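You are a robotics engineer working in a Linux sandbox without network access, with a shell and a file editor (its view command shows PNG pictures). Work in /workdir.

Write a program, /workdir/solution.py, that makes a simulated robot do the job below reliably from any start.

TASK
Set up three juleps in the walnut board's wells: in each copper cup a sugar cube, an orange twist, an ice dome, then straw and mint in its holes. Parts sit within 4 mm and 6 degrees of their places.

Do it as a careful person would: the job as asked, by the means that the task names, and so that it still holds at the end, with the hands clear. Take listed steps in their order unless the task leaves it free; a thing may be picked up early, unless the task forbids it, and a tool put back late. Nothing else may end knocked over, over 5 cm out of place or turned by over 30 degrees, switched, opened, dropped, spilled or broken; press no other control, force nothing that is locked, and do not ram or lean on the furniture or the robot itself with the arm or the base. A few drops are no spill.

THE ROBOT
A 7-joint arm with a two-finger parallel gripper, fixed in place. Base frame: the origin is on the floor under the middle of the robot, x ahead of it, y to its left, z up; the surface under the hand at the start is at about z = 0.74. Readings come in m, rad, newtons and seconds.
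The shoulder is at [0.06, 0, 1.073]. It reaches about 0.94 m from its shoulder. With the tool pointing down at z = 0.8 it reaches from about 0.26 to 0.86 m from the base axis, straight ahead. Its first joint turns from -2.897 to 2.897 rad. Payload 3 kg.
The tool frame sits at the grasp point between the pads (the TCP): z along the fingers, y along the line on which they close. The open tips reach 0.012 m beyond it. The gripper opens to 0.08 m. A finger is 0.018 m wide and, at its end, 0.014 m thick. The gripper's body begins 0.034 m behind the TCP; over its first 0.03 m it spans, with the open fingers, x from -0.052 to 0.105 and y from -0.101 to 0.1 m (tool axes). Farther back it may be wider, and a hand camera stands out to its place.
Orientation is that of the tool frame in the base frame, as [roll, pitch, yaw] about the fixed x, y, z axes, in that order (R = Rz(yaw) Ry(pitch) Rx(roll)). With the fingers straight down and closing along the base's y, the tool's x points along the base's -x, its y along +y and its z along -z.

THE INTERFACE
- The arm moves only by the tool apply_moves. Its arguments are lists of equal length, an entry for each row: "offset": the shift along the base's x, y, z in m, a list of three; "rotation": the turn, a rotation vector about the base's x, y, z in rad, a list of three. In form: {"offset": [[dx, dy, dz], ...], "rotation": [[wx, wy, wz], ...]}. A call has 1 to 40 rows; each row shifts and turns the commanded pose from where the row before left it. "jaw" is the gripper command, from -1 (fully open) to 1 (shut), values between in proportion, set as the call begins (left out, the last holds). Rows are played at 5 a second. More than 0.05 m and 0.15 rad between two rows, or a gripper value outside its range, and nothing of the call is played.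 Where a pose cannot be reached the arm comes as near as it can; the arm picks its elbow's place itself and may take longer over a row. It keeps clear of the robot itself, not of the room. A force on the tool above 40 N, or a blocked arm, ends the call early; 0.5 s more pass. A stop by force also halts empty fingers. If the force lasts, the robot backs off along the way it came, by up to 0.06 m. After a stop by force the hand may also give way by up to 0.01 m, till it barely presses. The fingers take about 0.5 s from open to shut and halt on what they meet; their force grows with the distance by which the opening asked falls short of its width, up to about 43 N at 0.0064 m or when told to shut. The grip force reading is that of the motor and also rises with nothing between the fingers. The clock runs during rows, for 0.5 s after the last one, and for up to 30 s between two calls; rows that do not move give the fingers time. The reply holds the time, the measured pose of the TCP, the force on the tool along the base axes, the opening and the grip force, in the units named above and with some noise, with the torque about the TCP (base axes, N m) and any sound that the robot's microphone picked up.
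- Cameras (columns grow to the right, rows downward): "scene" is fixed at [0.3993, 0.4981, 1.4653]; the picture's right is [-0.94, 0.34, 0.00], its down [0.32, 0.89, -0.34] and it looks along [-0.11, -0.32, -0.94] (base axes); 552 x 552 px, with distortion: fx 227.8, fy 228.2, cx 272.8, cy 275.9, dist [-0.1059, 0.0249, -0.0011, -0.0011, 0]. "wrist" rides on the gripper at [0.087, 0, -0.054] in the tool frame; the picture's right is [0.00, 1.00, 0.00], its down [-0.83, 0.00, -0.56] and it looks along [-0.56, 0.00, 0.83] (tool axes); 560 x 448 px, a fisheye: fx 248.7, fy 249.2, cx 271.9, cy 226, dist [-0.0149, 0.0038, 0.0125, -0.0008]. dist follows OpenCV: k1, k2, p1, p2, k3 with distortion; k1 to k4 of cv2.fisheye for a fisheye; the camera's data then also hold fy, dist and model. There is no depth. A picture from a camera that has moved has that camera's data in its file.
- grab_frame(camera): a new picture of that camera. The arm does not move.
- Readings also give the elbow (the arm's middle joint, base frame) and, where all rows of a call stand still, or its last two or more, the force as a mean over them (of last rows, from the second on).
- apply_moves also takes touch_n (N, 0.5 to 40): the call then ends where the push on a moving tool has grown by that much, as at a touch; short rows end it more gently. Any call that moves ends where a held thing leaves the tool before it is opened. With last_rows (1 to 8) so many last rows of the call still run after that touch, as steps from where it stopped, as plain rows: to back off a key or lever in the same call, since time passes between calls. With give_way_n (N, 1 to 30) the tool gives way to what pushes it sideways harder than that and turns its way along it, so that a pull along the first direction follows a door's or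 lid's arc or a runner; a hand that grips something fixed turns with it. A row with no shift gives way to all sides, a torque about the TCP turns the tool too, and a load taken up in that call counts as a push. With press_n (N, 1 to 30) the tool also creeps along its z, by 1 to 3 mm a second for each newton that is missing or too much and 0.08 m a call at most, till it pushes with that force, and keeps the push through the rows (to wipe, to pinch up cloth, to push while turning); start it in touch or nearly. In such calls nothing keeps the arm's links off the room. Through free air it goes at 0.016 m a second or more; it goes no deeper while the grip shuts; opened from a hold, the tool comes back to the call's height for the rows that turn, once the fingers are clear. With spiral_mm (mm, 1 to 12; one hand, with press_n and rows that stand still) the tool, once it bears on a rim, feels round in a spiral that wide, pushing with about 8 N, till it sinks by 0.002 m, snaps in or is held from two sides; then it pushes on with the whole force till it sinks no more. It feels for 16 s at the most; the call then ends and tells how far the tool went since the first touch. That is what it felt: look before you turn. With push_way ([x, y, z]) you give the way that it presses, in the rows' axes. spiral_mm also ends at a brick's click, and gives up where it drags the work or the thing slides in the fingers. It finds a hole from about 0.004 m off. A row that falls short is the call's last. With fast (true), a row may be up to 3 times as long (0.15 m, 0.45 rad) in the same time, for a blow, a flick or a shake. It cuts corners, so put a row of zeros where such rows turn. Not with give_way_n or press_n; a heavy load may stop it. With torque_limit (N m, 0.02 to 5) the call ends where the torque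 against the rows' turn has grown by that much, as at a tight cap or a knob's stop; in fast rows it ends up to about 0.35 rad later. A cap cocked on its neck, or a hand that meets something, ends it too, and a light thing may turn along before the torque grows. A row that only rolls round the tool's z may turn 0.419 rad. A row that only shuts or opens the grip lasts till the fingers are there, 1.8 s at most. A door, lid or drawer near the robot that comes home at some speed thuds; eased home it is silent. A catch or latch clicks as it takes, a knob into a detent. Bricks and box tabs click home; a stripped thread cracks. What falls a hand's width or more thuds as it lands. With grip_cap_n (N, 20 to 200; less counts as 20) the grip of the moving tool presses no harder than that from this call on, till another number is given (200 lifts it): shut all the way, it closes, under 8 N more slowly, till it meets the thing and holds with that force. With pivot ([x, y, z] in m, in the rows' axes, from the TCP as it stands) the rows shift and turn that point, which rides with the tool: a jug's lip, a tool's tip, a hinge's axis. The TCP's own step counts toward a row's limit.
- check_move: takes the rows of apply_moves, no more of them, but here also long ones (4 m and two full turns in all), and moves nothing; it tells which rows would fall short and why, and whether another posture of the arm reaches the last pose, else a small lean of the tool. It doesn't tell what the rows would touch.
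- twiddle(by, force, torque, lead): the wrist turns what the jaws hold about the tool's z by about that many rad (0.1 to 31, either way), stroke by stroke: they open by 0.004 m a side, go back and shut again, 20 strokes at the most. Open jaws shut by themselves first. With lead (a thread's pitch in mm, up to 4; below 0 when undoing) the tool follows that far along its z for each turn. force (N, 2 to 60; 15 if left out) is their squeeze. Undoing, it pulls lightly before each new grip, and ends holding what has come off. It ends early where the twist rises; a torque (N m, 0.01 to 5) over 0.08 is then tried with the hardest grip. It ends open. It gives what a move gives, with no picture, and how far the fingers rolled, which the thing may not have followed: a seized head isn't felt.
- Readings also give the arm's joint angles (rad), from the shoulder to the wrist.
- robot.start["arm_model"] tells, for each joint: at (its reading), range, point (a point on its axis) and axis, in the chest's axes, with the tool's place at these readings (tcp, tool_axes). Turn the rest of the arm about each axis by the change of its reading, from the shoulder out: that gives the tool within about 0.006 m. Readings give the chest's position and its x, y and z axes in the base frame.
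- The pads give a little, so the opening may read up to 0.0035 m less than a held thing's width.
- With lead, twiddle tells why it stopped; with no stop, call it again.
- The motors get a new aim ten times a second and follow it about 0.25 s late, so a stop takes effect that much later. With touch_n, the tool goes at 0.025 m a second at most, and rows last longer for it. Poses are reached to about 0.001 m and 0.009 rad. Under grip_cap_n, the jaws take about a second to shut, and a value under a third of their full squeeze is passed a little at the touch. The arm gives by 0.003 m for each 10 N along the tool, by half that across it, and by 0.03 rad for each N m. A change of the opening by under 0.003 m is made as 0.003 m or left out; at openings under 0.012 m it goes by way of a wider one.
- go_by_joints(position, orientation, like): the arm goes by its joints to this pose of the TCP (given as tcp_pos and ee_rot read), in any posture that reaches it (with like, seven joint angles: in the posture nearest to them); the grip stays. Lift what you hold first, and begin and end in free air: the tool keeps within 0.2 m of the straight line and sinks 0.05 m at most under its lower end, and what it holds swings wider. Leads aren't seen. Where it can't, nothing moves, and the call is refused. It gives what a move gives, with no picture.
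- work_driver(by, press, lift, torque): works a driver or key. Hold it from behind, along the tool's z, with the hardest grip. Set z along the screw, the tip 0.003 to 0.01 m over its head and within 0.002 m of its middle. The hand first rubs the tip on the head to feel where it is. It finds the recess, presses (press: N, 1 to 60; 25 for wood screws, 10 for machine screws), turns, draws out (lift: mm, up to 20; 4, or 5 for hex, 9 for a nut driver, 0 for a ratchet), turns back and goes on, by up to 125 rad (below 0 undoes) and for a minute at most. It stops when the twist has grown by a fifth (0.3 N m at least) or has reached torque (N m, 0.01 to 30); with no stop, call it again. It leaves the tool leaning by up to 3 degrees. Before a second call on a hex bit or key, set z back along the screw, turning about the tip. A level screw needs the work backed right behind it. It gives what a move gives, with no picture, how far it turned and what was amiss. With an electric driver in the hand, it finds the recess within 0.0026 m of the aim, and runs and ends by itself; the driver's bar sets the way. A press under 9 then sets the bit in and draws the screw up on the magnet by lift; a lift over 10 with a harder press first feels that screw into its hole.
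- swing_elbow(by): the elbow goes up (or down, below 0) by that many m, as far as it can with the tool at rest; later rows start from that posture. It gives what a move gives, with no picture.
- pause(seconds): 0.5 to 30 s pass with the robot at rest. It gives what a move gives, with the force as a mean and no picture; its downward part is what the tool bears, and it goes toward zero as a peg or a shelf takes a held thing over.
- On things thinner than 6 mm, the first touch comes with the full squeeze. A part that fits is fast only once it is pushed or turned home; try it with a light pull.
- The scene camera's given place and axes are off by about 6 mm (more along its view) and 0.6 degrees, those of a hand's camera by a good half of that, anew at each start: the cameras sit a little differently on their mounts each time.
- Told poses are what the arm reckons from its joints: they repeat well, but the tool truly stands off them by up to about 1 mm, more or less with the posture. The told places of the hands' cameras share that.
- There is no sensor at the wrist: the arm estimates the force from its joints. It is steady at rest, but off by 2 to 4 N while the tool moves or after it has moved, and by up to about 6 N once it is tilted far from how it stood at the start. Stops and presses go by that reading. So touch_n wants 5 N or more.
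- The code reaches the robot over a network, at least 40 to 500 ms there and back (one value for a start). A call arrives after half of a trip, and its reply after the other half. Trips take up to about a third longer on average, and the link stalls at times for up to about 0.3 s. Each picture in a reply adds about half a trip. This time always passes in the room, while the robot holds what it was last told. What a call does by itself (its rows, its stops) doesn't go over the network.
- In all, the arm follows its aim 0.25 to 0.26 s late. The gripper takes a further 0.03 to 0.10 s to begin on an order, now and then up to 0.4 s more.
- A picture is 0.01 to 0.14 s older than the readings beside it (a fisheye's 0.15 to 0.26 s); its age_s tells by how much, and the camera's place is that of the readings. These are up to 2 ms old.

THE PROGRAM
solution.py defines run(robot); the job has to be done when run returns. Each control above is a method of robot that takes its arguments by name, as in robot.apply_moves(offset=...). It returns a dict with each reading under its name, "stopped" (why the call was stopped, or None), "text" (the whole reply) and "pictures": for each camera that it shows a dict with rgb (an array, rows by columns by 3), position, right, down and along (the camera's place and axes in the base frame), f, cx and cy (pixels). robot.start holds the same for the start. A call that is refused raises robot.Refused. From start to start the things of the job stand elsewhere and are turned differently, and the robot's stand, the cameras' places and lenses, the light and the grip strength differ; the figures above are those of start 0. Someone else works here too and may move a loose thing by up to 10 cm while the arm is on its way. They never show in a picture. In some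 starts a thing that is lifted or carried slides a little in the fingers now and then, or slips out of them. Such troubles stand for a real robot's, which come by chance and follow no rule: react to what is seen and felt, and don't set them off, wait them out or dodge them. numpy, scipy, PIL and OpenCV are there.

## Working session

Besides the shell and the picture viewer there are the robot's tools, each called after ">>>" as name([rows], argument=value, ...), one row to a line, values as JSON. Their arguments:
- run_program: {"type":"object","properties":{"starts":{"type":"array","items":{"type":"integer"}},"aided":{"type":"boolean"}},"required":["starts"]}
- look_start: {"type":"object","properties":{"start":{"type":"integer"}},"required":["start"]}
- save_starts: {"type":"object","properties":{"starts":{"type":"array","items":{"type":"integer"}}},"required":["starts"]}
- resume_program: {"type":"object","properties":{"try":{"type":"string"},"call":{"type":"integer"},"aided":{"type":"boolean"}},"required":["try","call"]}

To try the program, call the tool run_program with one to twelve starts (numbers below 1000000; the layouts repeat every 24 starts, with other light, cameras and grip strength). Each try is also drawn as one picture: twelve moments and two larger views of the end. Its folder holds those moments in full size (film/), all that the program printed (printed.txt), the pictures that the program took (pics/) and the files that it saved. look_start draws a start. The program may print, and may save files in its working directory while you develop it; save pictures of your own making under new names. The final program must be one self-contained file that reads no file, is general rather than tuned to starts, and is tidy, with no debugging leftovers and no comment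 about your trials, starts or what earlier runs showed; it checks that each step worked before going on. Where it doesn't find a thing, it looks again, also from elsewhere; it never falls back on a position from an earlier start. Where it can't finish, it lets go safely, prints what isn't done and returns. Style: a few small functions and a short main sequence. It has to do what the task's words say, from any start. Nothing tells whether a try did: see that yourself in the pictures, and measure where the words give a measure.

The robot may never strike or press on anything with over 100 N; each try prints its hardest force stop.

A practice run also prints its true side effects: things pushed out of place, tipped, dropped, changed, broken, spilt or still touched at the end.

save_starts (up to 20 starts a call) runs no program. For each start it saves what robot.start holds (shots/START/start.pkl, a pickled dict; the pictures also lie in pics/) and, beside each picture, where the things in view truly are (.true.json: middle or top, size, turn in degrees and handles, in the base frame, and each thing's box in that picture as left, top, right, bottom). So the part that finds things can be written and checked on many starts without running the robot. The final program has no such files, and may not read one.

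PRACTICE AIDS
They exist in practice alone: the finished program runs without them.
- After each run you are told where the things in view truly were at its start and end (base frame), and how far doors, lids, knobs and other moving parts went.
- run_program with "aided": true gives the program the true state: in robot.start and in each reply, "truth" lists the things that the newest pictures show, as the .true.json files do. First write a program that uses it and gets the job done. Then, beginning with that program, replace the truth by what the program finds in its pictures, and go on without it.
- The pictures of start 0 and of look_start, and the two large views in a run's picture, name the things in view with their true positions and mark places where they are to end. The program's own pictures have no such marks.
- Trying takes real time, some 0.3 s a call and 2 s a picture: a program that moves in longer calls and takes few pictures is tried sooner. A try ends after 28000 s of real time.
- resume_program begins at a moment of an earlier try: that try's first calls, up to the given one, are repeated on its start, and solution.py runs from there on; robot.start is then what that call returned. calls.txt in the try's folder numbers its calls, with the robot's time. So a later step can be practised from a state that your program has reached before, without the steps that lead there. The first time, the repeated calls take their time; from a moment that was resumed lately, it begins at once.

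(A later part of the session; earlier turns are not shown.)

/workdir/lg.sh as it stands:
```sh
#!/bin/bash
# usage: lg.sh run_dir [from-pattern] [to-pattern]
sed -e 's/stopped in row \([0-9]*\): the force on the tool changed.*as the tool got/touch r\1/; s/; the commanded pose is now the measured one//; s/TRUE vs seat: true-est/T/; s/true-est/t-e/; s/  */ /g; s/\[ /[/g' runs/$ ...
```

```bash
cd /workdir; cat src/b_arm.py src/i_hand.py
```

```text
# ------------------------------------------------------------------ the arm

class Kinematics:
    """The arm's joints, to tell beforehand which poses it can reach."""

    def __init__(self, start):
        model = start["arm_model"]
        chest = np.array(start["chest position"])
        self.zero = np.array(model["at"])
        self.limits = np.array(model["range"])
        self.points = np.array(model["point"]) + chest
        self.axes = unit(model["axis"])
        self.tcp = np.array(model["tcp"]) + chest
        self.tool = Rotation.from_euler("xyz", start["ee_rot"]).as_matrix()
        self.shoulder = self.points[0]

    def forward(self, q):
        R, t, points, axes = np.eye(3), np.zeros(3), [], []
        for point, axis, angle in zip(self.points, self.axes, q - self.zero):
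            points.append(R @ point + t)
            axes.append(R @ axis)
            R = R @ turn(axis * angle)
            t = points[-1] - R @ point
        return R @ self.tcp + t, R @ self.tool, np.array(points), np.array(axes)

    def azimuth(self, p):
        return bearing(p - self.shoulder)

    def split(self, pose):
        """A tool orientation as its lean from straight down and a yaw within the last joint's range."""
        lean = swing(-UP, pose.R[:, 2])
        yaw = bearing(-(turn(-lean) @ pose.R)[:, 0])
        middle = self.azimuth(pose.p) - self.limits[6].mean()
        return lean, middle + wrap(yaw - middle)

    def swivel(self, q):
        """How far the elbow is swung aside from its highest place."""
        shoulder, elbow, wrist = self.forward(q)[2][[0, 3, 4]]
        normal = unit(np.cross(wrist - shoulder, elbow - shoulder))
        return np.arcsin(abs(normal[2]) / np.hypot(*unit(wrist - shoulder)[:2]) / 1.001)

    def wound_up(self, q):
        """Tells whether the elbow is swung far aside, the shoulder near its stop, or the wrist flipped over."""
        return self.swivel(q) > 0.5 or abs(q[0]) > 2.6 or (q[5] < 0 and abs(q[4]) > 1)

    @staticmethod
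    def unease(q):
        """A cost for an elbow that is stretched or folded, and for a wrist so straight that it may flip over."""
        return 2 * ramp(q[3], 0.8, 0.5) + 2 * ramp(q[3], 2.7, 3.0) + 2 * ramp(q[5], 0.25, -0.1)

    def forearm(self, q):
        """Points round the forearm, whose wrist end bulges to one side."""
        _, _, points, axes = self.forward(q)
        rim = 0.056 * circle(16) @ turn(swing(UP, axes[5])).T
        return np.vstack([points[4] - back * axes[4] + side * axes[5] + rim
                          for back in (0.0, 0.07, 0.14, 0.21) for side in (-0.05, 0.0, 0.065, 0.13)])

    def solve(self, pose):
        """Elbow-up joint angles for a pose, or None where it lies out of easy reach."""
        low, high = self.limits[:, 0] + 0.06, self.limits[:, 1] - 0.06
        low[[2, 3, 5]], high[2] = (-0.1, 0.56, -0.2), 0.1
        azimuth = self.azimuth(pose.p)
        q = np.array([azimuth, 0.4, 0.0, 1.9, 0.0, 0.8, azimuth - self.split(pose)[1]])
        for _ in range(60):
            q = np.clip(q, low, high)
            here, axes_now, points, axes = self.forward(q)
            error = np.r_[pose.p - here, 0.3 * turn_vector(pose.R @ axes_now.T)]
            if np.linalg.norm(error) < 5e-4:
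                return q
            J = np.vstack([np.cross(axes, here - points).T, 0.3 * axes.T])
            step = J.T @ np.linalg.solve(J @ J.T + 2e-4 * np.eye(6), error)
            J[:, ((q <= low) & (step < 0)) | ((q >= high) & (step > 0))] = 0.0
            step = J.T @ np.linalg.solve(J @ J.T + 2e-4 * np.eye(6), error)
            q = q + step * min(1.0, 0.4 / (np.abs(step).max() + 1e-9))
        return None


class Arm:
    """Moves the tool to absolute poses and keeps the newest readings."""

    def __init__(self, robot):
        self.robot = robot
        self.joints = Kinematics(robot.start)
        self.read(robot.start)
        self.aim, self.resting = self.pose, False

    def read(self, reply):
        self.pose = Pose(np.array(reply["tcp_pos"]), Rotation.from_euler("xyz", reply["ee_rot"]).as_matrix())
        self.q, self.stopped = np.array(reply["joint angles"]), reply.get("stopped")
        self.width, self.squeeze = reply["grip_width"], reply["finger_force"]

    def steps(self, start, end, stride):
        """Poses from start to end, near enough to each other to be rows."""
        (lean0, yaw0), (lean1, yaw1) = self.joints.split(start), self.joints.split(end)
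        angle = np.linalg.norm(lean1 - lean0) + abs(yaw1 - yaw0)
        count = int(np.ceil(max(np.linalg.norm(end.p - start.p) / stride, angle / 0.14, 1)))
        return [Pose(start.p + (end.p - start.p) * s,
                     turn(lean0 + (lean1 - lean0) * s) @ facing(yaw0 + (yaw1 - yaw0) * s))
                for s in np.arange(1, count + 1) / count]

    def miss(self):
        """How far the tool stands from its aim, a turn of a tenth of a radian counting as a centimetre."""
        return max(np.linalg.norm(self.pose.p - self.aim.p), 0.1 * np.linalg.norm(turn_vector(self.pose.R @ self.aim.R.T)))

    def play(self, *poses, stride=0.04, **options):
        """Sends the rows that lead through the poses; tells whether they all ran."""
        path = [self.aim]
        for pose in poses:
            path += self.steps(path[-1], pose, stride)
        self.resting = len(poses) > 2 and poses[-1] is poses[-3]
        for first in range(0, len(path) - 1, 40):
            part = path[first:first + 41]
            self.read(self.robot.apply_moves(
                offset=[(b.p - a.p).tolist() for a, b in zip(part, part[1:])],
                rotation=[turn_vector(b.R @ a.R.T).tolist() for a, b in zip(part, part[1:])], **options))
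            self.aim = part[-1]
            if self.stopped or self.miss() > 0.012:
                self.aim, self.resting = self.pose, False
                return False
        return True

    def move(self, *poses, **options):
        """Goes through the poses, making up for a small shortfall; tells whether the last one was reached."""
        for _ in range(3):
            if not self.play(*poses, **options):
                return False
            if self.miss() < 0.002:
                return True
            self.aim, poses = self.pose, poses[-1:]
        return False

    def feel(self, *poses):
        """Goes slowly through the poses; tells whether it got there without touching anything."""
        return self.play(*poses, touch_n=6)

    def rest(self):
        if not self.resting:
            self.play(self.aim, self.aim, self.aim)

    def open(self, width, rows=2):
        self.play(*[self.aim] * rows, jaw=float(np.clip(1 - width / 0.04, -1, 1)), grip_cap_n=20)
        self.resting = False

    def by_joints(self, pose):
        """Goes to a pose in free air and takes the elbow-up posture there."""
        like = self.joints.solve(pose)
        if like is not None:
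            with suppress(self.robot.Refused):
                self.read(self.robot.go_by_joints(position=pose.p.tolist(), like=like.tolist(),
                                                  orientation=Rotation.from_matrix(pose.R).as_euler("xyz").tolist()))
                self.aim, self.resting = self.pose, False

    def raise_elbow(self):
        if self.joints.swivel(self.q) > 0.15:
            with suppress(self.robot.Refused):
                self.read(self.robot.swing_elbow(by=0.2))
                self.move(self.aim)


# ------------------------------------------------------------------ moving, looking and gripping

class Trouble(Exception):
    """Something that keeps a step from going as planned."""


class Missing(Trouble):
    """A trouble that another go at the step wouldn't mend."""


class Hand(Arm):
    """The arm with its camera and its load. It keeps clear of what its relief holds."""

    def __init__(self, robot):
        super().__init__(robot)
        self.mount, self.white, self.relief = np.zeros(6), None, None
        self.load = self.held = self.span = None
        self.sights, self.dice = [], np.random.default_rng(0)

    def shape(self):
        """Points on the hand and its load, in the tool frame."""
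        load = [self.held(skin(self.load.kind, 0.004))] if self.load else []
        return np.vstack([hand_skin(self.width)] + load)

    def headroom(self, pose, shape):
        return self.relief.headroom(pose(shape)) if self.relief else 0.0

    def holds(self, kind):
        """A straw is held too lightly for the grip force to tell; the camera checks on that."""
        return abs(self.width - self.span) < 0.004 and (self.squeeze > 3 or kind is STRAW)

    def check_load(self):
        if self.load and not self.holds(self.load.kind):
            raise Trouble(f"a {self.load.kind.name} slipped from the fingers")

    def go(self, *poses, **options):
        arrived = self.move(*poses, **options)
        self.check_load()
        if not arrived:
            raise Trouble("the arm was stopped on its way")

    def within_reach(self, pose):
        """The pose, drawn towards the middle of the arm's range as far as it has to be."""
        way = heading(self.joints.azimuth(pose.p)) * np.sign(0.55 - apart(pose.p, self.joints.shoulder))
        nearer = (pose.shifted(pull * way) for pull in np.arange(0, 0.3, 0.015))
        return next((near for near in nearer if self.joints.solve(near) is not None), pose)

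    def pass_over(self, goal):
        """Goes to a pose, over whatever stands in the way; tells whether the joints could follow."""
        shape, path = self.shape(), [self.aim] + self.steps(self.aim, goal, 0.015)
        rises, way = [self.headroom(pose, shape) for pose in path], []
        if max(rises) > 0.001:
            level = max(pose.p[2] + max(rise, 0.0) for pose, rise in zip(path, rises))
            way = [self.within_reach(Pose(at_height(end.p, level), end.R)) for end in (self.aim, self.aim, goal, goal)]
        arrived = self.move(*way, goal, goal, goal, goal)
        self.check_load()
        if self.stopped:
            raise Trouble("the arm met something on its way")
        return arrived

    def aloft(self, pose):
        """A pose like this one, high over the counter and at an easy reach."""
        return self.within_reach(Pose(at_height(self.joints.shoulder, 1.09) + 0.47 * heading(self.joints.azimuth(pose.p)),
                                      pose.R))

    def unwind(self, goal):
        """Rises, straightening a wrist that has flipped over, and takes a fresh posture high over the goal."""
        self.pass_over(self.aloft(self.aim))
        for _ in range(8):
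            if self.pose.p[2] > 0.99:
                return self.by_joints(self.aloft(goal))
            self.move(Pose(self.pose.p + 0.05 * UP, self.joints.forward(np.r_[self.q[:5], max(self.q[5], -0.2), self.q[6]])[1]))

    def travel(self, goal):
        """Goes to a pose, and unwinds the arm where it has wound itself up on the way."""
        if not self.pass_over(goal) or self.joints.wound_up(self.q):
            self.unwind(goal)
            if not self.pass_over(goal):
                raise Trouble("the arm couldn't get to a place")

    def frame(self):
        self.rest()
        self.check_load()
        data = self.robot.grab_frame(camera="wrist")["pictures"]["wrist"]
        self.sights.append((self.pose.R, told_axes(data)))
        return data, self.pose, self.width

    def snap(self):
        """A picture, with the tool's pose as the camera's data tell it, which is finer than the arm's reading."""
        data, pose, width = self.frame()
        tool = Pose(pose.p, told_axes(data).T @ tool_from_camera(self.sights)[0])
        return Picture(data, tool, width, self.mount, self.white)

    def level(self, axes):
        """Rocks the wrist until it comes to rest along these axes, more exactly than it can be told to."""
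        goal = Pose(self.aim.p, tool_from_camera(self.sights)[1] @ axes)
        for slack in np.linspace(0.0008, 0.002, 50):
            if (np.linalg.norm(self.pose.R[:, 2] - goal.R[:, 2]) < slack + 0.0004
                    and np.linalg.norm(self.snap().tool.R[:, 2] - axes[:, 2]) < slack):
                return
            self.go(Pose(goal.p, turn(self.dice.uniform(-0.04, 0.04, 3)) @ goal.R), goal)

    def settle(self, goal, slack=0.0004):
        """Nudges the load until its foot stands over the goal's, making up for the play in the joints."""
        for allowed in np.linspace(slack, 2 * slack, 16):
            miss = goal.p - (self.pose @ self.held).p
            if np.hypot(*miss[:2]) < allowed:
                return
            self.go(self.aim.shifted(np.clip(0.8 * miss, -0.002, 0.002) * [1, 1, 0]))

    def viewpoint(self, lens, yaw, tilt):
        """The pose that takes the camera to a place, or as near as the arm and the things on the counter let it."""
        azimuth, shape = self.joints.azimuth(lens), self.shape()
        yaw = azimuth + np.clip(0.8 + wrap(yaw - azimuth - 0.8), -1.85, 3.45)
        way = heading(azimuth) * np.sign(0.55 - apart(lens, self.joints.shoulder))
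        for pull, lean in product(np.arange(0, 0.3, 0.02), (0.0, 0.15, 0.3)):
            R = turn(lean * np.cross(UP, way)) @ facing(yaw, tilt)
            pose = Pose(lens + pull * way - R @ LENS, R)
            pose = pose.shifted(UP * max(self.headroom(pose, shape), 0.0))
            if self.joints.solve(pose) is not None:
                return pose
        return self.aim

    def look(self, lens, yaw, tilt=0.0):
        self.travel(self.viewpoint(lens, yaw, tilt))
        return self.snap()

    def look_round(self, spot, yaw, height=0.16, spread=0.3):
        """Three pictures of a spot from above, facing along yaw unless another way gets nearer."""
        best = (np.inf, [])
        for aside in (0.0, 0.5 * np.pi, -0.5 * np.pi, np.pi):
            lenses = spot + height * (UP + spread * np.array([[-1.1, 1, 0], [-1.1, -1, 0], [0.4, 0, 0]])
                                      @ turn((yaw + aside) * UP).T)
            poses = [self.viewpoint(lens, yaw + aside, -0.15) for lens in lenses]
            miss = sum(2 * apart(pose(LENS), lens) + 0.5 * (pose(LENS) - lens)[2] for pose, lens in zip(poses, lenses))
            best = min(best, (miss + 0.01 * abs(aside), poses), key=lambda option: option[0])
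            if best[0] < 0.03:
                break
        pictures = []
        for pose in best[1]:
            self.travel(pose)
            pictures.append(self.snap())
        return pictures

    def firmness(self):
        """The grip force, as the mean of a few readings."""
        readings = []
        for _ in range(4):
            self.play(self.aim)
            readings.append(self.squeeze)
        return np.mean(readings)

    def pinch_lightly(self, kind):
        """The jaws stop only roughly where asked, and would crush a straw if asked for less than its width.
        So they close to about that width until they happen to bite, and the bite lasts through a small lift."""
        here = self.aim
        for spare in np.r_[np.linspace(0.0004, 0.0001, 30), np.linspace(0.0001, 0.0, 15)]:
            self.open(kind.pinch + spare, rows=5)
            if self.squeeze > 0.9 and self.firmness() > 1.3:
                self.go(here.shifted(0.004 * UP))
                if self.firmness() > 1.1:
                    self.go(here)
                    return True
                self.go(here)
            elif self.width < kind.width - 0.0008:
                return False
            self.open(self.dice.uniform(0.013, kind.opening))
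        return False

    def grip(self, part, grasp):
        """Closes on a part and works out how it sits between the pads."""
        self.span = girth(part, self.pose)
        if part.kind is STRAW:
            caught = self.pinch_lightly(STRAW)
        else:
            self.open(part.kind.pinch + self.span - part.kind.width)
            self.play(self.aim)
            caught = self.holds(part.kind)
        if not caught:
            raise Trouble(f"the fingers missed a {part.kind.name}")
        off = self.snap().tool.inverse() @ part.pose @ grasp
        self.load, self.span = part, self.width
        self.held = Pose(off.p * [1, 0, 1], turn(turn_vector(off.R) * [0, 1, 0])) @ grasp.inverse()

    def release(self):
        """Lets go, and draws the fingers back. A stalk is first loosened, so that it can't fall sideways."""
        part, self.load = self.load, None
        part.pose = self.pose @ self.held
        if part.kind is MINT:
            self.open(self.width + 0.003, rows=4)
        self.open(parting(part.kind))
        self.go(self.aim, self.aim.backed(0.04), stride=0.015)
```

```bash
cd /workdir; cat src/h_plan.py src/j_count.py
```

```text
# ------------------------------------------------------------------ choosing a grip

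def tips(pose):
    """The corners of the fingertips, seen along the line on which they close."""
    return pose([[-PAD[0], 0, FINGERTIP], [PAD[0], 0, FINGERTIP]])


def grasp_on(kind, tilt, yaw):
    """The tool's pose in a part's frame. Leaves, and things taken aslant, are held nearer to the fingertips."""
    if kind in (CUBE, TWIST):
        return Pose((kind.grip - PAD[2] + (0.004 if kind is CUBE else 0.008) * abs(tilt)) * UP, facing(yaw, tilt)).backed(PAD[2])
    return Pose(kind.grip * UP, facing(yaw, tilt)).backed(0.004 * (kind is MINT or abs(tilt) > 0.5))


def girth(part, tool):
    """How wide a part is between the pads of a tool at this pose. A stalk's crown is a little flattened."""
    return part.kind.width * (1 - 0.2 * (part.kind is MINT) * (part.way @ tool.R[:, 1]) ** 2)


def crown_grasps(stalk):
    """Tool poses that take a lying stalk by its leaves from any side, with the fingers beside its stem,
    each with a cost for how near to the pads' edges it holds them."""
    crown, options = stalk.pose(CROWN * UP), []
    for yaw, tilt, roll in product(ALL_ROUND, np.outer([1, -1], [0.04, 0.12, 0.2, 0.32, 0.5, 0.75]).flat, (0.0, 0.2, -0.2)):
        R = facing(yaw, tilt) @ turn([roll, 0.0, 0.0])
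        if stalk.way @ R[:, 2] < -0.8:
            continue
        stem = np.outer(np.linspace(-0.06, -0.01, 26), stalk.way @ R)
        stem = stem[np.abs(stem[:, 1]) > 0.012]
        for aside, depth in product((0.0, 0.005, -0.005, 0.0085, -0.0085), (0.001, 0.0065, 0.01, 0.014)):
            pose = Pose(crown - R @ [aside, 0.0, depth], R)
            beside = np.maximum(np.abs(stem[:, 0] + aside) - PAD[0], stem[:, 2] + depth - FINGERTIP)
            if (beside[np.abs(stem[:, 1]) < 0.036] > STEM_RADIUS + 0.0007).all():
                options.append((pose, 0.5 * abs(roll) + 80 * abs(aside) + 100 * depth))
    return options


def parting(kind):
    """The opening that lets go of a part."""
    return kind.opening if kind in (CUP, DOME, MINT) else kind.width + 0.005


def release_pose(kind, seat, grasp):
    """The tool's pose for letting go of a part over its seat, the fingertips just clear of the cup or the straw."""
    pose = seat @ grasp
    if kind in (CUP, STRAW) or (kind is MINT and abs(pose.R[:, 0] @ seat.R[:, 0]) > 0.99):
        return pose
    top = seat.p[2] + (STICK + 0.003 if kind is MINT else CUP_HEIGHT - kind.seat[2] + 0.0015)
    return pose.shifted(UP * (top - tips(pose)[:, 2].min()))


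def clear_of_counter(pose, kind):
    """The tool's pose, raised if the hand would touch the counter as it lets go of a part there."""
    return pose.shifted(UP * max(COUNTER + 0.002 - pose(hand_skin(parting(kind)))[:, 2].min(), 0.0))


def sight_line(grasp):
    """Points between the camera and the foot of a held stick, in the tool frame."""
    return np.linspace(LENS, grasp.inverse()(0.03 * UP), 40)[:-4]


class Planner:
    """Weighs tool poses by the room round the hand and by the arm's reach."""
    LIMIT = 11.0

    def __init__(self, joints, relief):
        self.joints, self.relief, self.shunned = joints, relief, []

    def cost(self, pose, hand):
        lean = np.arccos(np.clip(-pose.R[2, 2], -1, 1))
        if lean > 1.55:
            return np.inf
        failed = sum(np.linalg.norm(pose.p - other.p) < 0.012 and np.abs(pose.R - other.R).max() < 0.4
                     for other in self.shunned)
        return max(self.relief.fine(pose(hand)), self.relief.fine(pose.backed(0.04)(hand))) + 0.3 * lean ** 2 + 3 * failed

    def strain(self, pose, rise):
        """The cost of reaching a pose, and the same pose this much higher, with the arm."""
        postures = []
        for near in (pose, pose.backed(0.03), pose.shifted(rise * UP)):
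            postures.append(self.joints.solve(near))
            if postures[-1] is None:
                return np.inf
        forearm = self.joints.forearm(postures[0])
        return self.relief.fine(forearm) + 0.3 * self.relief.fine(forearm - 0.03 * UP) + self.joints.unease(postures[0])

    def costs(self, poses, hand, rise=0.025):
        """The cost of each pose; those out of reach, and those much worse than the best, count as impossible."""
        costs, best = np.array([self.cost(pose, hand) for pose in poses]), np.inf
        for k in np.argsort(costs):
            costs[k] += self.strain(poses[k], rise) if costs[k] < min(self.LIMIT, best + 4) else np.inf
            best = min(best, costs[k])
        return np.where(costs < self.LIMIT, costs, np.inf)

    def best(self, options, opening):
        """The least cost among poses that each bring a cost of their own, and the pose that has it."""
        hand, best = hand_skin(opening), (np.inf, None)
        for pose, cost in sorted(options, key=lambda option: option[1]):
            for weigh in (lambda: self.cost(pose, hand), lambda: self.strain(pose, 0.02)):
                cost += weigh() if cost < min(best[0], self.LIMIT) else np.inf
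            if cost < min(best[0], self.LIMIT):
                best = (cost, pose)
        return best

    def grasp(self, part, seat, at_pick, at_seat):
        """The cost of the best way to take a part to its seat, the grasp, and the seat's turn that goes with it,
        given what else stands about at either end."""
        kind, best = part.kind, (np.inf, None, 0.0)
        yaws, rise = np.array(kind.sides), 0.07 if kind in (DOME, STRAW, MINT) else 0.025
        spin = np.abs(wrap(yaws[:, None] - yaws))
        alike = np.abs(wrap(spin, 2 * np.pi / kind.turns)) < 1e-6
        turning = np.where(alike, 0.0 if kind.turns == ROUND else 0.3 * (spin > 0.1), np.inf)
        picking, seating = self.among(at_pick), self.among(at_seat)
        for rank, tilt in enumerate(kind.tilts):
            grasps = [grasp_on(kind, tilt, yaw) for yaw in yaws]
            slant = 0.15 * rank + 1.5 * (kind in (CUBE, TWIST) and rank > 0)
            if slant < best[0]:
                pick = picking.costs([part.pose @ grasp for grasp in grasps], hand_skin(kind.opening)) + slant
                if pick.min() < best[0]:
                    hand = np.vstack([hand_skin(parting(kind))] + [sight_line(grasps[0])] * (kind is MINT))
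                    total = pick[:, None] + turning + seating.costs([release_pose(kind, seat, g) for g in grasps], hand, rise)
                    i, j = np.unravel_index(total.argmin(), total.shape)
                    best = min(best, (total[i, j], grasps[i], yaws[j] - yaws[i]), key=lambda option: option[0])
        return best

    def poker(self, stalk, seat):
        """The cost of the best way to take a stalk and stir round a seat with it, the grasp, and the tool's axes there."""
        best = (np.inf, None, None)
        for tilt in (0.75, 0.62, 0.9, 1.1):
            grasps = [grasp_on(MINT, tilt, yaw) for yaw in ALL_ROUND]
            pick = self.costs([stalk.pose @ grasp for grasp in grasps], hand_skin(MINT.opening)) + tilt
            if pick.min() < best[0]:
                roaming = np.vstack([hand_skin(MINT.width) + way @ grasps[0].R for way in 0.016 * circle(4)])
                work = self.costs([seat @ grasp for grasp in grasps], roaming, 0.11)
                best = min(best, (pick.min() + work.min(), grasps[pick.argmin()], seat.R @ grasps[work.argmin()].R),
                           key=lambda option: option[0])
        return best

    def among(self, parts):
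        """A planner for which these parts stand about."""
        planner = copy(self)
        planner.relief = copy(self.relief).stand(parts)
        return planner


# ------------------------------------------------------------------ knowing the counter

class Counter:
    """The board, the parts that lie loose, and those that have been put in their places."""

    def __init__(self, hand, middle, far):
        self.hand, self.middle, self.far = hand, middle, far
        self.board, self.loose, self.placed = None, [], [{}, {}, {}]
        self.planner = None

    def things(self, *but):
        placed = [part for well in self.placed for part in well.values()]
        return [part for part in [self.board, *self.loose, *placed] if part not in but]

    def refresh(self):
        self.hand.relief.stand(self.things(self.hand.load))

    def host(self, kind, well):
        """What carries a part of this kind, or None while that is missing."""
        return self.board if kind is CUP else self.placed[well].get(DOME if kind in (STRAW, MINT) else CUP)

    def place(self, kind, well):
        """Where a part belongs on the board."""
        stack = {CUP, kind, DOME} if kind in (STRAW, MINT) else {CUP, kind}
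        return self.board.pose @ Pose(np.sum([part.seat for part in stack], 0) + [(well - 1) * WELL_PITCH, 0, 0], np.eye(3))

    def seat(self, kind, well):
        """Where a part has to go, the way that what carries it has come to stand."""
        host, place = self.host(kind, well), self.place(kind, well)
        if host.kind is DOME:
            return Pose(host.pose(kind.seat), turn(host.yaw * UP))
        # The stalk is going to lean to the left; a twist's tail puts its middle to the right of its coil's.
        place = place.shifted(place.R @ {DOME: [0.0008, 0, 0], TWIST: [-0.0012, -0.0005, 0]}.get(kind, np.zeros(3)))
        return place if kind is CUP else place.shifted(0.6 * at_height(host.foot - self.place(CUP, well).p, 0.0))

    def floor(self, well):
        """The middle of a cup's floor, with the board's axes."""
        return Pose(at_height(self.placed[well][CUP].foot, self.place(CUBE, well).p[2]), self.board.pose.R)

    def contents(self, well, pictures):
        """The cube and twist that have been put into a cup, as far as the pictures show them there."""
        parts = [fit_in_cup(kind, pictures, self.floor(well)) for kind in (CUBE, TWIST) if kind in self.placed[well]]
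        return [part for part in parts if part.quality > 0.5]

    def plan(self, part, seat, host=None, *gone):
        """The cost of taking a part to a seat, the grasp, and the turn of the seat that goes with it."""
        open_host = host if part.kind in (CUBE, TWIST, DOME) else None
        return self.planner.grasp(part, seat, self.things(part, *gone), self.things(part, open_host, *gone))

    def choose(self, options, part):
        """The cost of the best of the tool's poses at a part, and the grasp that it makes."""
        cost, pose = self.planner.among(self.things(part)).best(options, part.kind.opening)
        return cost, pose and part.pose.inverse() @ pose

    def note(self, kind, pictures, middle, reach):
        """Replaces what was known of a kind's loose parts round a place by what the pictures show."""
        placed = [well[kind] for well in self.placed if kind in well]
        kept = [part for part in self.loose if part.kind is kind and apart(part.middle, middle) >= reach]
        seen = [part.face(self.far - np.pi / 2) if kind in (CUBE, TWIST, DOME) else part
                for part in find(kind, pictures, middle, reach)
                if all(np.linalg.norm(part.middle - other.middle) > 0.015 for other in placed + kept)]
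        self.loose = [part for part in self.loose if part.kind is not kind] + (kept + seen)[:3 - len(placed)]

    def look_about(self, kinds, spot):
        """Looks for the loose parts of these kinds round a place."""
        self.hand.open(0.06)
        pictures = self.hand.look_round(at_height(spot, COUNTER), self.hand.joints.split(self.hand.aim)[1], 0.28)
        for kind in kinds:
            self.note(kind, pictures, spot, 0.17)
        self.refresh()

    def sweep(self, shift=0.0):
        """Pictures of the whole working area, taken in rows."""
        far, left = heading(self.far), heading(self.far + np.pi / 2)
        rows = ((-0.21, np.linspace(0.32, -0.38, 11), 0.0), (-0.03, np.linspace(-0.38, 0.32, 11), 0.0),
                (0.1, np.linspace(0.26, -0.3, 9), np.pi))
        return [self.hand.look(self.middle + (depth + shift + 0.02 * (-1) ** k) * far + side * left + 1.07 * UP,
                               self.far + yaw, -0.25)
                for depth, sides, yaw in rows for k, side in enumerate(sides)]

    def search(self, kinds, pictures):
        for kind in kinds:
            self.note(kind, pictures, self.middle - 0.1 * heading(self.far) - 0.03 * heading(self.far + np.pi / 2), 0.45)


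def overview(hand, shift):
    """Frames from high over the counter, all round the front of the robot."""
    frames = []
    for azimuth, radius, yaw in ((-0.1, 0.42, 0), (0.15, 0.55, 0.7), (0.4, 0.45, 0), (0.6, 0.58, -0.7),
                                 (0.85, 0.45, 0), (1.05, 0.58, 0.7), (1.35, 0.45, 0)):
        lens = at_height(hand.joints.shoulder, 1.14) + (radius + shift) * heading(azimuth)
        hand.travel(hand.viewpoint(lens, azimuth + yaw, -0.15))
        frames.append(hand.frame())
    return frames


def survey(hand):
    """Measures the camera's mount, then finds the parts and all that stands round them."""
    for shift in (0.0, 0.06, -0.05):
        frames = overview(hand, shift)
        hand.white = white_of([frame[0] for frame in frames])
        pictures = [Picture(*frame, hand.mount, hand.white) for frame in frames]
        hand.mount = calibrate(pictures)
        domes = np.array([dome.foot for dome in find(DOME, pictures, np.array([0.45, 0.3, 0.0]), 0.55)[:3]])
        if len(domes) >= 2:
            break
    else:
        raise Trouble("the ice domes are nowhere to be seen")
    middle = at_height(domes.mean(0), 0.0)
    row = np.linalg.svd((domes - domes.mean(0))[:, :2])[2][0]
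    counter = Counter(hand, middle, bearing(middle) + wrap(bearing(row) + np.pi / 2 - bearing(middle), np.pi))
    for shift in (0.0, -0.05):
        pictures = counter.sweep(shift)
        boards = find(BOARD, pictures, middle - 0.12 * heading(counter.far), 0.4)
        if boards:
            break
    else:
        raise Trouble("the board is nowhere to be seen")
    counter.board = boards[0].face(counter.far - np.pi / 2)
    counter.search(KINDS[1:], pictures)
    hand.relief = Relief(surfaces(pictures), plain_marble(pictures, middle), counter.things(), middle,
                         heading(counter.far))
    counter.planner = Planner(hand.joints, hand.relief)
    return counter
```

```bash
cd /workdir; cat exp/log.py; ./sm.sh 051
```

```text
# ---------------------------------------------------------------- development log
import pickle, sys, traceback, time
np.set_printoptions(linewidth=200, suppress=True, precision=1)
LOG = dict(frames=[], events=[], calls=[], tag=[], truth={})
_out = open('log.txt', 'w')
def say(*a):
    _print('%4d %6.1f' % (len(LOG['calls']), LOG['calls'][-1]['time_s'] if LOG['calls'] else 0), *a, file=_out, flush=True)
_print = print
def print(*a):
    say('PRINT', *a)
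NAMES = {'copper cup': 'cup', 'sugar cube': 'cube', 'orange twist': 'twist', 'ice dome': 'dome', 'straw': 'straw', 'mint stalk': 'mint', 'walnut board': 'board'}
def true_of(part, at=None):
    at = part.middle if at is None else at
    T = [t for t in LOG.get('T', []) if NAMES[part.kind.name] in t['name'] and 'block' not in t['name']]
    return min(T, key=lambda t: np.linalg.norm(t['centre'] - at), default=None)
def versus(part):
    t = true_of(part)
    if t is None: return 'no truth'
    return 'true-est %s yaw %.0f tilt %d' % ((t['centre'] - part.middle) * 1e3, np.degrees(wrap(np.radians(t['yaw']) - part.yaw, 2 * np.pi / part.kind.turns)), t['tilt'])
class Spy:
    def __init__(s, robot): s.r = robot; s.start = robot.start; s.Refused = robot.Refused
    def __getattr__(s, name):
        f = getattr(s.r, name)
        def call(**k):
            r = f(**k)
            LOG['calls'].append({**{q: r.get(q) for q in ('time_s', 'tcp_pos', 'ee_rot', 'contact_force', 'grip_width', 'finger_force', 'stopped', 'joint angles', 'sound')}, 'name': name, 'tag': '/'.join(LOG['tag'])})
            if r.get('time_s') is None: LOG['calls'][-1]['time_s'] = LOG['calls'][-2]['time_s']
            if name == 'grab_frame': LOG['T'] = r.get('truth', [])
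            if r.get('stopped'): say('STOP', '/'.join(LOG['tag']), r['stopped'][:150], r.get('contact_force'), r.get('tcp_pos'))
            if name not in ('grab_frame', 'apply_moves'): say('CALL', name, r['text'][:100].replace('\n', ' '))
            elif 'short' in r['text']: say('SHORT', '/'.join(LOG['tag']), r['text'][:160].replace('\n', ' '))
            if r.get('sound'): say('SOUND', r['sound'])
            return r
        return call
def traced(name, after=None, owner=None):
    f = getattr(owner, name) if owner else globals()[name]
    def g(*a, **k):
        LOG['tag'].append(name)
        try: r = f(*a, **k)
        finally: LOG['tag'].pop()
        if after: after(r, *a, **k)
        return r
    setattr(owner, name, g) if owner else globals().__setitem__(name, g)
def _frame(r, hand):
    rec = dict(call=len(LOG['calls']), p=hand.pose.p, R=hand.pose.R, width=hand.width, tag='/'.join(LOG['tag']), truth=LOG['T'], step=LOG.get('step'),
               load=hand.load and hand.load.kind.name, held=hand.load and tuple(hand.held), cam={k: v for k, v in r[0].items() if k != 'rgb'})
    LOG['frames'].append(rec); LOG['mount'], LOG['white'] = hand.mount, hand.white
    if hand.load:
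        q = Part(hand.load.kind, [0, 0, 0]); q.pose = hand.pose @ hand.held; t = true_of(q)
        if t: say('   held', rec['tag'], 'off', (t['centre'] - q.middle) @ hand.pose.R * 1e3, 'tilt %d/%.0f' % (t['tilt'], np.degrees(np.arccos(min(q.way[2], 1)))), 'yaw %.0f' % np.degrees(wrap(np.radians(t['yaw']) - q.yaw, 2 * np.pi / q.kind.turns)), 'w %.1f f %.1f' % (hand.width * 1e3, hand.squeeze), 'level', turn_vector(q.pose.R @ turn(-q.yaw * UP))[:2] * 1e3 if q.way[2] > 0.99 else '')
def _inspect(r, counter, kind, well):
    seat = counter.place(kind, well); q = Part(kind, seat.p, bearing(seat.R[:, 0]))
    say('   inspect', kind.name, well, 'TRUE vs seat:', versus(q), '| seen', r and ('foot %s mid %s yaw %.1f tilt %.1f q %.2f' % ((r.foot - seat.p) @ seat.R * 1e3, (r.middle - q.middle) @ seat.R * 1e3, np.degrees(wrap(r.yaw - q.yaw, 2 * np.pi / kind.turns)), np.degrees(np.arccos(r.way[2])), r.quality)))
    LOG['events'].append(('inspect', len(LOG['frames']), kind.name, well, tuple(seat), true_of(q)))
def _survey(c, hand):
    say('survey mount', hand.mount * 1e3, [(NAMES[k.name], sum(p.kind is k for p in c.loose)) for k in KINDS[1:]], 'board %.0f' % np.degrees(wrap(c.board.yaw - c.far + np.pi / 2)))
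    LOG['counter'] = c
traced('frame', _frame, Hand)
traced('survey', _survey)
traced('inspect', _inspect)
traced('look_closely', lambda r, c, part, *a: say('   close', versus(part)))
traced('plan', lambda r, c, part, *a, **k: len(a) > 2 or say('   plan', part.middle * 1e3, '%.1f' % r[0], '' if r[1] is None else 'tilt %.2f' % np.arccos(-r[1].R[2, 2])), Counter)
traced('look_about', lambda r, c, kinds, spot: say('   about', [p.middle * 1e3 for p in c.loose if p.kind in kinds]), Counter)
traced('still_shows', lambda r, *a: r or say('   NOT THERE'))
traced('fit_held_cup', lambda r, pic, pose: say('   fit_cup q %.2f' % r.quality, 'moved', (r.foot - pose.p) @ pic.tool.R * 1e3, versus(r)))
def _level(r, h, axes): say('   level', (h.pose.R[:, 2] - axes[:, 2]) * 1e3, (told_axes(LOG['frames'][-1]['cam']).T @ tool_from_camera(h.sights)[0])[:, 2] * 1e3 - axes[:, 2] * 1e3)
traced('level', _level, Hand)
traced('settle', lambda r, h, goal, *a: say('   settle', (goal.p - (h.pose @ h.held).p)[:2] * 1e3), Hand)
traced('pinch_lightly', lambda r, h, *a: say('   pinch', r, h.width, h.squeeze), Hand)
traced('grip', None, Hand)
traced('fit_held', lambda r, pic, kind, pose: say('   fit_held q %.2f' % r.quality, 'moved', (r.foot - pose.p) @ pic.tool.R * 1e3, versus(r)))
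traced('choose', lambda r, c, o, part: say('   choose', part.middle * 1e3, '%.1f' % r[0], r[1] and r[1].inverse()(CROWN * UP) * 1e3), Counter)
traced('lay_out', lambda r, *a: say('   laid out'))
for _n in ('take', 'fetch', 'set_cup', 'set_dome', 'drop_in', 'thread_in', 'stand_up', 'recover', 'measure_load', 'put_back', 'reseat', 'set_down'): traced(_n)
_fit = fit
def fit(counter, kind, well):
    LOG['step'] = (kind.name, well); say('FIT', kind.name, well); return _fit(counter, kind, well)
_run = run
def run(robot):
    t = time.time()
    try: _run(Spy(robot))
    except Exception: say(traceback.format_exc()); _print('CRASH')
    say('END real %.0f' % (time.time() - t))
    c = LOG.pop('counter', None)
    if c: LOG.update(middle=c.middle, far=c.far, fixed=c.hand.relief.fixed, counter_map=c.hand.relief.counter, seats={(k.name, w): tuple(c.seat(k, w)) for k in KINDS[1:] for w in range(3) if c.host(k, w)})
    LOG['sights'] = c and c.hand.sights
    LOG['start'] = {k: v for k, v in robot.start.items() if k != 'pictures'}
    pickle.dump(LOG, open('log.pkl', 'wb'))
traced('fit_cup_and_well', lambda r, pic, pose, seat: say('   gap q %.2f' % r[0].quality, 'cup', ((r[0].foot - pose.p) @ pic.tool.R * 1e3)[:2], 'well', ((r[1].p - seat.p) @ pic.tool.R * 1e3)[:2]))
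traced('feel_in', lambda r, *a: r or say('   CAUGHT'))

def _contents(r, c, well, pictures):
    fl = c.floor(well)
    for p in r:
        pl = c.place(p.kind, well)
        say('   see', p.kind.name, 'q %.2f' % p.quality, versus(p), 'err', (p.foot - pl.p) @ pl.R[:, :2] * 1e3, '%.1f' % np.degrees(wrap(p.yaw - bearing(pl.R[:, 0]), 2 * np.pi / p.kind.turns)), 'lens', fl.inverse()(pictures[-1].place) * 1e3)
    LOG['events'].append(('see', len(LOG['frames']), len(pictures), tuple(fl), [(p.kind.name, tuple(p.pose), p.quality) for p in r], [t for t in LOG['T'] if apart(t['centre'], fl.p) < 0.03]))
traced('contents', _contents, Counter)
def _poke(r, hand, axes, floor, s, e):
    X = lambda z: '-' if z is None else '%.1f,%.1f' % (z.real * 1e3, z.imag * 1e3)
    say('   poke', X(s), X(e), 'did', X(r[0]), X(r[1]))
    LOG['events'].append(('poke', len(LOG['frames']), s, e, r, tuple(floor)))
traced('learn', lambda r, n, *a: say('   learn %.1f,%.1f +-%.1f' % (n.offsets.mean().real * 1e3, n.offsets.mean().imag * 1e3, n.offsets.std() * 1e3)), Nudger)
traced('unwind', lambda r, h, *a: say('   UNWIND'), Hand)
traced('poke', _poke)
traced('poker', lambda r, pl, stalk, seat: say('   poker', stalk.middle * 1e3, '%.1f' % r[0]), Planner)
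traced('nudge')
== 051_start112 1457 calls 2390 s
   cup0 @162 c (0.8 0 0)
   twist1 @436 454:fingers met something besi*2 (c 1.4 0 0)(t 1.8 0 0)
   twist0 @503 516:fingers met something besi (c 1.8 0 0)(t 2.1 1 0)
   dome0 @624 (88.3 0 0 X)
   straw1 @723 (88.2 0 0 X)
   stalk2 @834 laid (4.7 0 8 X) (3.2 0 4)*3
   stalk1 @1034 laid (84.8 0 4 X)*6
   stalk0 @1319 1333:mint isn't where it was laid (3.9 0 7 X) (3.7 0 2)
== 051_start113 1505 calls 2734 s
   cube2 @199 poke*4 (c 0.9 0 0)
   cube1 @365 389:cube isn't where it was (c 0.7 0 0)
   twist0 @574 590:fingers met something besi*7 (c 2.1 1 0)(t 1.1 1 0)
   dome1 @757 777:dome slipped from fingers (1.4 0 0)
   dome0 @822 (88.6 0 0 X)
   straw1 @905 (89.1 0 0 X)
   stalk2 @1021 (3.9 0 8 X) (2.9 0 4) (3.0 0 5) (3.9 0 4) (2.9 0 4)
   stalk1 @1231 1252:fingers missed mint stalk*2 1284:mint isn't where it was laid (4.5 0 8 X) (3.8 0 7 X) (3.9 0 6)
   stalk0 @1452 1467:fingers missed mint stalk*3 1503:mint is out of reach 1503:not done: mint of julep 1
== 051_start114 1980 calls 3418 s
   cube2 @203 poke*3 (c 0.3 0 0)
   twist1 @494 507:fingers met something besi*2 (c 2.6 0 0)(t 0.6 1 0)
   twist0 @557 570:fingers met something besi*2 (c 0.2 0 0)(t 1.5 1 0)
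   dome2 @617 (172.4 3 0 X)
   straw2 @745 c (0.8 0 0)
   straw0 @888 c (88.1 0 0 X)
   stalk2 @959 (4.2 0 7 X) (3.7 0 6)*2 (3.8 0 6) (3.8 0 5) (4.5 0 8 X) (3.7 0 6)*2 (3.8 0 6) (4.7 0 6 X) (3.7 0 6)*3 1523:not done: mint of julep 3
   stalk1 @1523 laid (4.3 0 7 X) (5.2 0 8 X) (4.0 0 6) (3.8 0 4) (4.0 0 4) (3.0 0 4)
   stalk0 @1822 1844:fingers missed mint stalk 1860:mint isn't where it was laid (85.2 0 4 X)*2
== 051_start115 2439 calls 4213 s
   cup0 @166 196:cup isn't where it was 227:cup doesn't hang as it sho*5 (1.5 0 0)
   cube2 @415 laid (c 0.9 0 0)
   cube0 @554 poke*2 (c 0.8 1 0)
   twist2 @675 poke*4 (c 1.0 0 0)(t 1.0 1 0)
   stalk2 @1221 (4.3 0 8 X) (3.2 0 2)
   stalk1 @1314 laid (3.8 0 7 X) (4.8 0 8 X)*4 (4.7 0 6 X) (4.8 0 8 X)*2 c (3.8 0 7 X) (4.7 0 8 X) (5.4 0 8 X) (4.7 0 6 X) 1893:not done: mint of julep 2
   stalk0 @1893 laid (6.2 0 7 X) (4.3 0 8 X) (4.3 0 6 X) (3.2 0 6) (3.3 0 6) (2.4 0 8 X) (3.0 0 8 X) (2.4 0 3) (3.8 0 6) (3.8 0 8 X) (3.0 0 8 X) (2.3 0 2) 2437:not done: mint of julep 1
== 051_start116 1934 calls 3177 s
   cube1 @283 poke*2 (c 1.4 0 0)
   twist0 @552 568:fingers met something besi*8 683:twist is out of reach 683:not done: twist of julep 1
   dome0 @763 (87.3 1 0 X)
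   straw0 @925 (86.5 0 0 X)
   stalk2 @996 (4.1 0 7 X) (4.5 0 5 X) (2.8 0 4)
   stalk1 @1133 laid (3.9 0 7 X) (4.0 0 3 X) (5.5 0 6 X) (6.4 0 8 X) (4.0 0 4 X) (4.8 0 6 X) (3.1 0 3)
   stalk0 @1463 laid (85.0 0 3 X)*10
== 051_start118 1533 calls 2461 s
   cup0 @163 c*15 332:cup catches on edge of its c*9 (0.8 0 0)
   cube0 @627 laid poke*3 (c 2.6 1 0)
   twist0 @870 883:fingers met something besi (c 2.7 0 0)(t 1.6 1 0)
   stalk2 @1221 (5.6 0 8 X) (3.3 0 5)
   stalk0 @1370 1379:arm met something on its w*2 laid (4.5 0 8 X) c (3.1 0 2)
== 051_start119 2192 calls 3248 s
   cup2 @78 c*15 262:cup catches on edge of its 280:cup isn't where it was c*15 460:cup catches on edge of its 478:cup isn't where it was c*15 673:cup catches on edge of its c*15 860:cup catches on edge of its 878:cup isn't where it was c*15 1063:cup catches on edge of its 1087:cup isn't where it was*2 (1.7 0 0)
   cup1 @1153 1172:cup slipped from fingers 1243:no cup can be found 1243:not done: cup of julep 2
   cup0 @1243 1307:no cup can be found 1307:not done: cup of julep 1
   cube2 @1307 laid poke 1457:not done: cube of julep 2 1457:not done: cube of julep 1 (c 2.1 2 0)
   twist2 @1457 1510:not done: twist of julep 2 1510:not done: twist of julep 1 (c 2.0 1 0)(t 1.4 0 0)
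   dome2 @1510 1524:dome isn't where it was (1.3 2 0) 1560:not done: dome of julep 2 1560:not done: dome of julep 1
   straw2 @1560 1676:fingers missed straw*2 c*2 (489.7 0 0 X) 1887:straw didn't arrive in its (490.6 0 0 X) 2016:not done: straw of julep 2 2016:not done: straw of julep 1
   stalk2 @2016 2035:mint slipped from fingers 2064:mint isn't where it was laid (389.2 0 83 X)*2 2188:not done: mint of julep 2 2188:not done: mint of julep 1
== 051_start131 1111 calls 1784 s
   twist2 @391 poke (c 1.0 0 0)(t 1.8 2 0)
   dome0 @659 (88.2 0 0 X)
   straw0 @829 (89.2 0 0 X)
   stalk2 @897 (231.9 0 88 X)*2
   stalk1 @982 laid (5.3 0 7 X) (2.1 0 2)
   stalk0 @1109 1109:mint is out of reach 1109:not done: mint of julep 1
```

```bash
cd /workdir; ./lg.sh 051_start114 | awk '$1>=959 && $1<=1250' | grep -v "CALL swing" | cut -c1-200
```

```text
959  inspect straw 0 T [-2.9 -88.1 -0.2] yaw 6 tilt 0 | seen foot [1.9 -0.4 0.1] mid [2. -0.3 0.1] yaw 2.8 tilt 0.1 q 1.00
959  FIT mint stalk 2
959  plan [775.2 42.5 748.9] inf
959  plan [623.8 -160.3 749.5] 7.8 tilt 1.30
959  plan [411.2 33.1 749.5] 1.2 tilt 0.75
969  close t-e [0.4 1.2 -1. ] yaw -3 tilt 83
983  held fetch off [-0.5 0.4 1.2] tilt 83/83 yaw -3 w 29.7 f 14.0 level
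988  held thread_in/measure_load off [-0.1 -0.3 0.3] tilt 0/0 yaw -0 w 29.7 f 13.4 level [0.7 0.9]
988  fit_held q 1.00 moved [-1.8 0.8 1.6] t-e [-0. 1.4 -0.2] yaw -0 tilt 0
992  held thread_in off [1. -0.5 -0.3] tilt 1/0 yaw -0 w 29.7 f 14.7 level [0.1 3. ]
998  settle [-0.5 -0.1]
1001  held thread_in/feel_in off [0.4 -0.8 -0.1] tilt 1/0 yaw -0 w 29.7 f 13.6 level [0.1 3. ]
1014  inspect mint stalk 2 T [-2.6 -3.3 -0.2] yaw -0 tilt 7 | seen foot [-2.2 3.1 -0.1] mid [3.3 -2.4 -0.6] yaw 2.5 tilt 7.2 q 1.00
1014  choose [543.1 51. 880.6] 0.5 [0. -0. 4.]
1026  held stand_up/thread_in/measure_load off [0.1 0.6 0.4] tilt 1/0 yaw -3 w 29.0 f 12.0 level [7.1 0.6]
1026  fit_held q 1.00 moved [-2.1 0.1 0.1] t-e [0.1 0.5 -0.5] yaw -3 tilt 1
1030  held stand_up/thread_in off [0.1 0.4 -0.1] tilt 2/0 yaw -3 w 29.0 f 11.9 level [-0.7 0.2]
1031  settle [-0.1 0. ]
1034  held stand_up/thread_in/feel_in off [0.9 0.5 0.5] tilt 2/0 yaw -3 w 29.0 f 12.0 level [-0.7 0.2]
1038  settle [-0.2 0.2]
1041  held stand_up off [1. 0.1 0.3] tilt 1/3 yaw -3 w 29.4 f 11.5 level [-56.8 5.2]
1053  inspect mint stalk 2 T [0.4 3.7 -0.2] yaw -0 tilt 6 | seen foot [3.3 0.1 -0.1] mid [-3.2 -0.6 -0.5] yaw 2.8 tilt 6.0 q 1.00
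1053  choose [545.2 57.5 880.8] 0.0 [0. -0. 4.]
1058  CALL go_by_joints time_s: 1469.0 tcp_pos: [0.5263, 0.0599, 1.0898] ee_rot: [-3.138, 0.002, 1.518] contact_force: [-1.1
1058  UNWIND
1067  held stand_up/thread_in/measure_load off [0.9 -0.6 0.3] tilt 1/0 yaw -3 w 29.7 f 13.7 level [0.3 -5.5]
1067  fit_held q 1.00 moved [0.5 -0.8 0.1] t-e [-0.1 0.6 -0.2] yaw -3 tilt 1
1071  held stand_up/thread_in off [-0. 0.3 -0.6] tilt 1/1 yaw -3 w 29.7 f 13.4 level [3.1 -8.3]
1073  settle [0.1 -0.1]
1076  held stand_up/thread_in/feel_in off [0.5 -0.3 -0.5] tilt 1/1 yaw -3 w 29.7 f 12.9 level [4.1 -8.3]
1082  settle [-0.3 0.2]
1085  held stand_up off [0.8 -0. 0. ] tilt 3/3 yaw -3 w 29.7 f 13.1 level [-52.9 -5.4]
1097  inspect mint stalk 2 T [0.4 3.7 -0.2] yaw -0 tilt 6 | seen foot [3.5 1. -0.1] mid [-3. 0.1 -0.5] yaw 2.8 tilt 6.1 q 1.00
1097  choose [545.8 57.3 880.8] 0.0 [0. 0. 4.]
1108  held stand_up/thread_in/measure_load off [0.8 -0.4 0.3] tilt 1/0 yaw -4 w 29.7 f 13.2 level [-0. -5.3]
1108  fit_held q 1.00 moved [0.4 0.2 0. ] t-e [-0.7 0.6 -0.2] yaw -4 tilt 1
1112  held stand_up/thread_in off [0.8 -0.5 -0. ] tilt 1/0 yaw -4 w 29.7 f 12.7 level [1.7 -1.4]
1115  settle [-0.4 -0.2]
1118  held stand_up/thread_in/feel_in off [0.2 -1. -0.2] tilt 1/0 yaw -4 w 29.7 f 13.0 level [1.7 -1.4]
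1121  settle [-0.1 -0.2]
1124  held stand_up off [0.1 -0.8 0. ] tilt 2/3 yaw -4 w 29.7 f 13.1 level [-49.4 -2.9]
1136  inspect mint stalk 2 T [-0.6 3.7 -0.2] yaw -0 tilt 6 | seen foot [3.6 -0.3 -0.1] mid [-3. -0.8 -0.5] yaw 2.8 tilt 6.1 q 1.00
1136  choose [545. 57.3 880.8] 0.0 [0. 0. 4.]
1147  held stand_up/thread_in/measure_load off [0.6 -0.1 -0.5] tilt 1/0 yaw -4 w 29.7 f 13.2 level [-3.2 -2.3]
1147  fit_held q 1.00 moved [0.7 -0.2 0.1] t-e [-0.3 0.1 0.6] yaw -4 tilt 1
1151  held stand_up/thread_in off [0.5 -1.1 -0.4] tilt 1/0 yaw -4 w 29.7 f 12.7 level [2.9 -7.1]
1152  settle [-0.1 -0.2]
1155  held stand_up/thread_in/feel_in off [0.1 -0.7 -0.5] tilt 1/0 yaw -4 w 29.7 f 12.5 level [2.9 -7.1]
1164  settle [0.4 -0.3]
1167  held stand_up off [-0.1 -0.5 0.1] tilt 2/3 yaw -4 w 29.7 f 13.1 level [-46.9 -1.7]
1179  inspect mint stalk 2 T [-0.6 3.7 -0.2] yaw -1 tilt 5 | seen foot [3.1 -1.5 -0.1] mid [-3.4 -1.5 -0.5] yaw 2.7 tilt 5.9 q 1.00
1179  choose [544.3 57.7 880.8] 0.0 [0. -0. 4.]
1191  held stand_up/thread_in/measure_load off [0.3 0.1 -0.2] tilt 0/0 yaw -4 w 29.4 f 14.2 level [-4.1 -0.9]
1191  fit_held q 1.00 moved [0.1 -0.2 0. ] t-e [0.1 0. 0.2] yaw -4 tilt 0
1195  held stand_up/thread_in off [0.7 0.3 -0.4] tilt 1/0 yaw -4 w 29.4 f 14.2 level [1.9 -0.3]
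1195  settle [0.1 -0. ]
1198  held stand_up/thread_in/feel_in off [0.7 0.3 0.5] tilt 1/0 yaw -4 w 29.4 f 14.7 level [1.9 -0.3]
1201  settle [-0.1 0.2]
1204  held stand_up off [0.8 -0.4 0.2] tilt 2/3 yaw -4 w 29.4 f 14.3 level [-53. 2.6]
1213  CALL go_by_joints time_s: 1695.0 tcp_pos: [0.5272, 0.0512, 1.0904] ee_rot: [3.14, 0.297, -2.401] contact_force: [-0.5,
1213  UNWIND
1219  inspect mint stalk 2 T [-2.6 3.7 -0.2] yaw -2 tilt 8 | seen foot [3.5 3. -0.1] mid [-2.6 -3.2 -0.7] yaw 3.0 tilt 8.0 q 0.99
1219  choose [542.5 57. 880.5] 0.0 [-0. 0. 4.]
1230  held stand_up/thread_in/measure_load off [1.4 -0.1 -0.4] tilt 0/0 yaw -5 w 29.0 f 13.8 level [-2.9 5.4]
1230  fit_held q 1.00 moved [-0.2 0.2 -0. ] t-e [-0.2 1.2 0.5] yaw -5 tilt 0
1234  held stand_up/thread_in off [0.7 -0.4 0.2] tilt 0/0 yaw -5 w 29.0 f 13.6 level [-0.5 3. ]
1236  settle [-0.1 -0. ]
1239  held stand_up/thread_in/feel_in off [0.4 -0.3 -0.2] tilt 0/0 yaw -5 w 29.0 f 13.9 level [-0.5 3. ]
1247  settle [0.1 -0.3]
1250  held stand_up off [1.2 -0.6 -0.1] tilt 3/3 yaw -5 w 29.0 f 13.4 level [-58.5 5.2]
```

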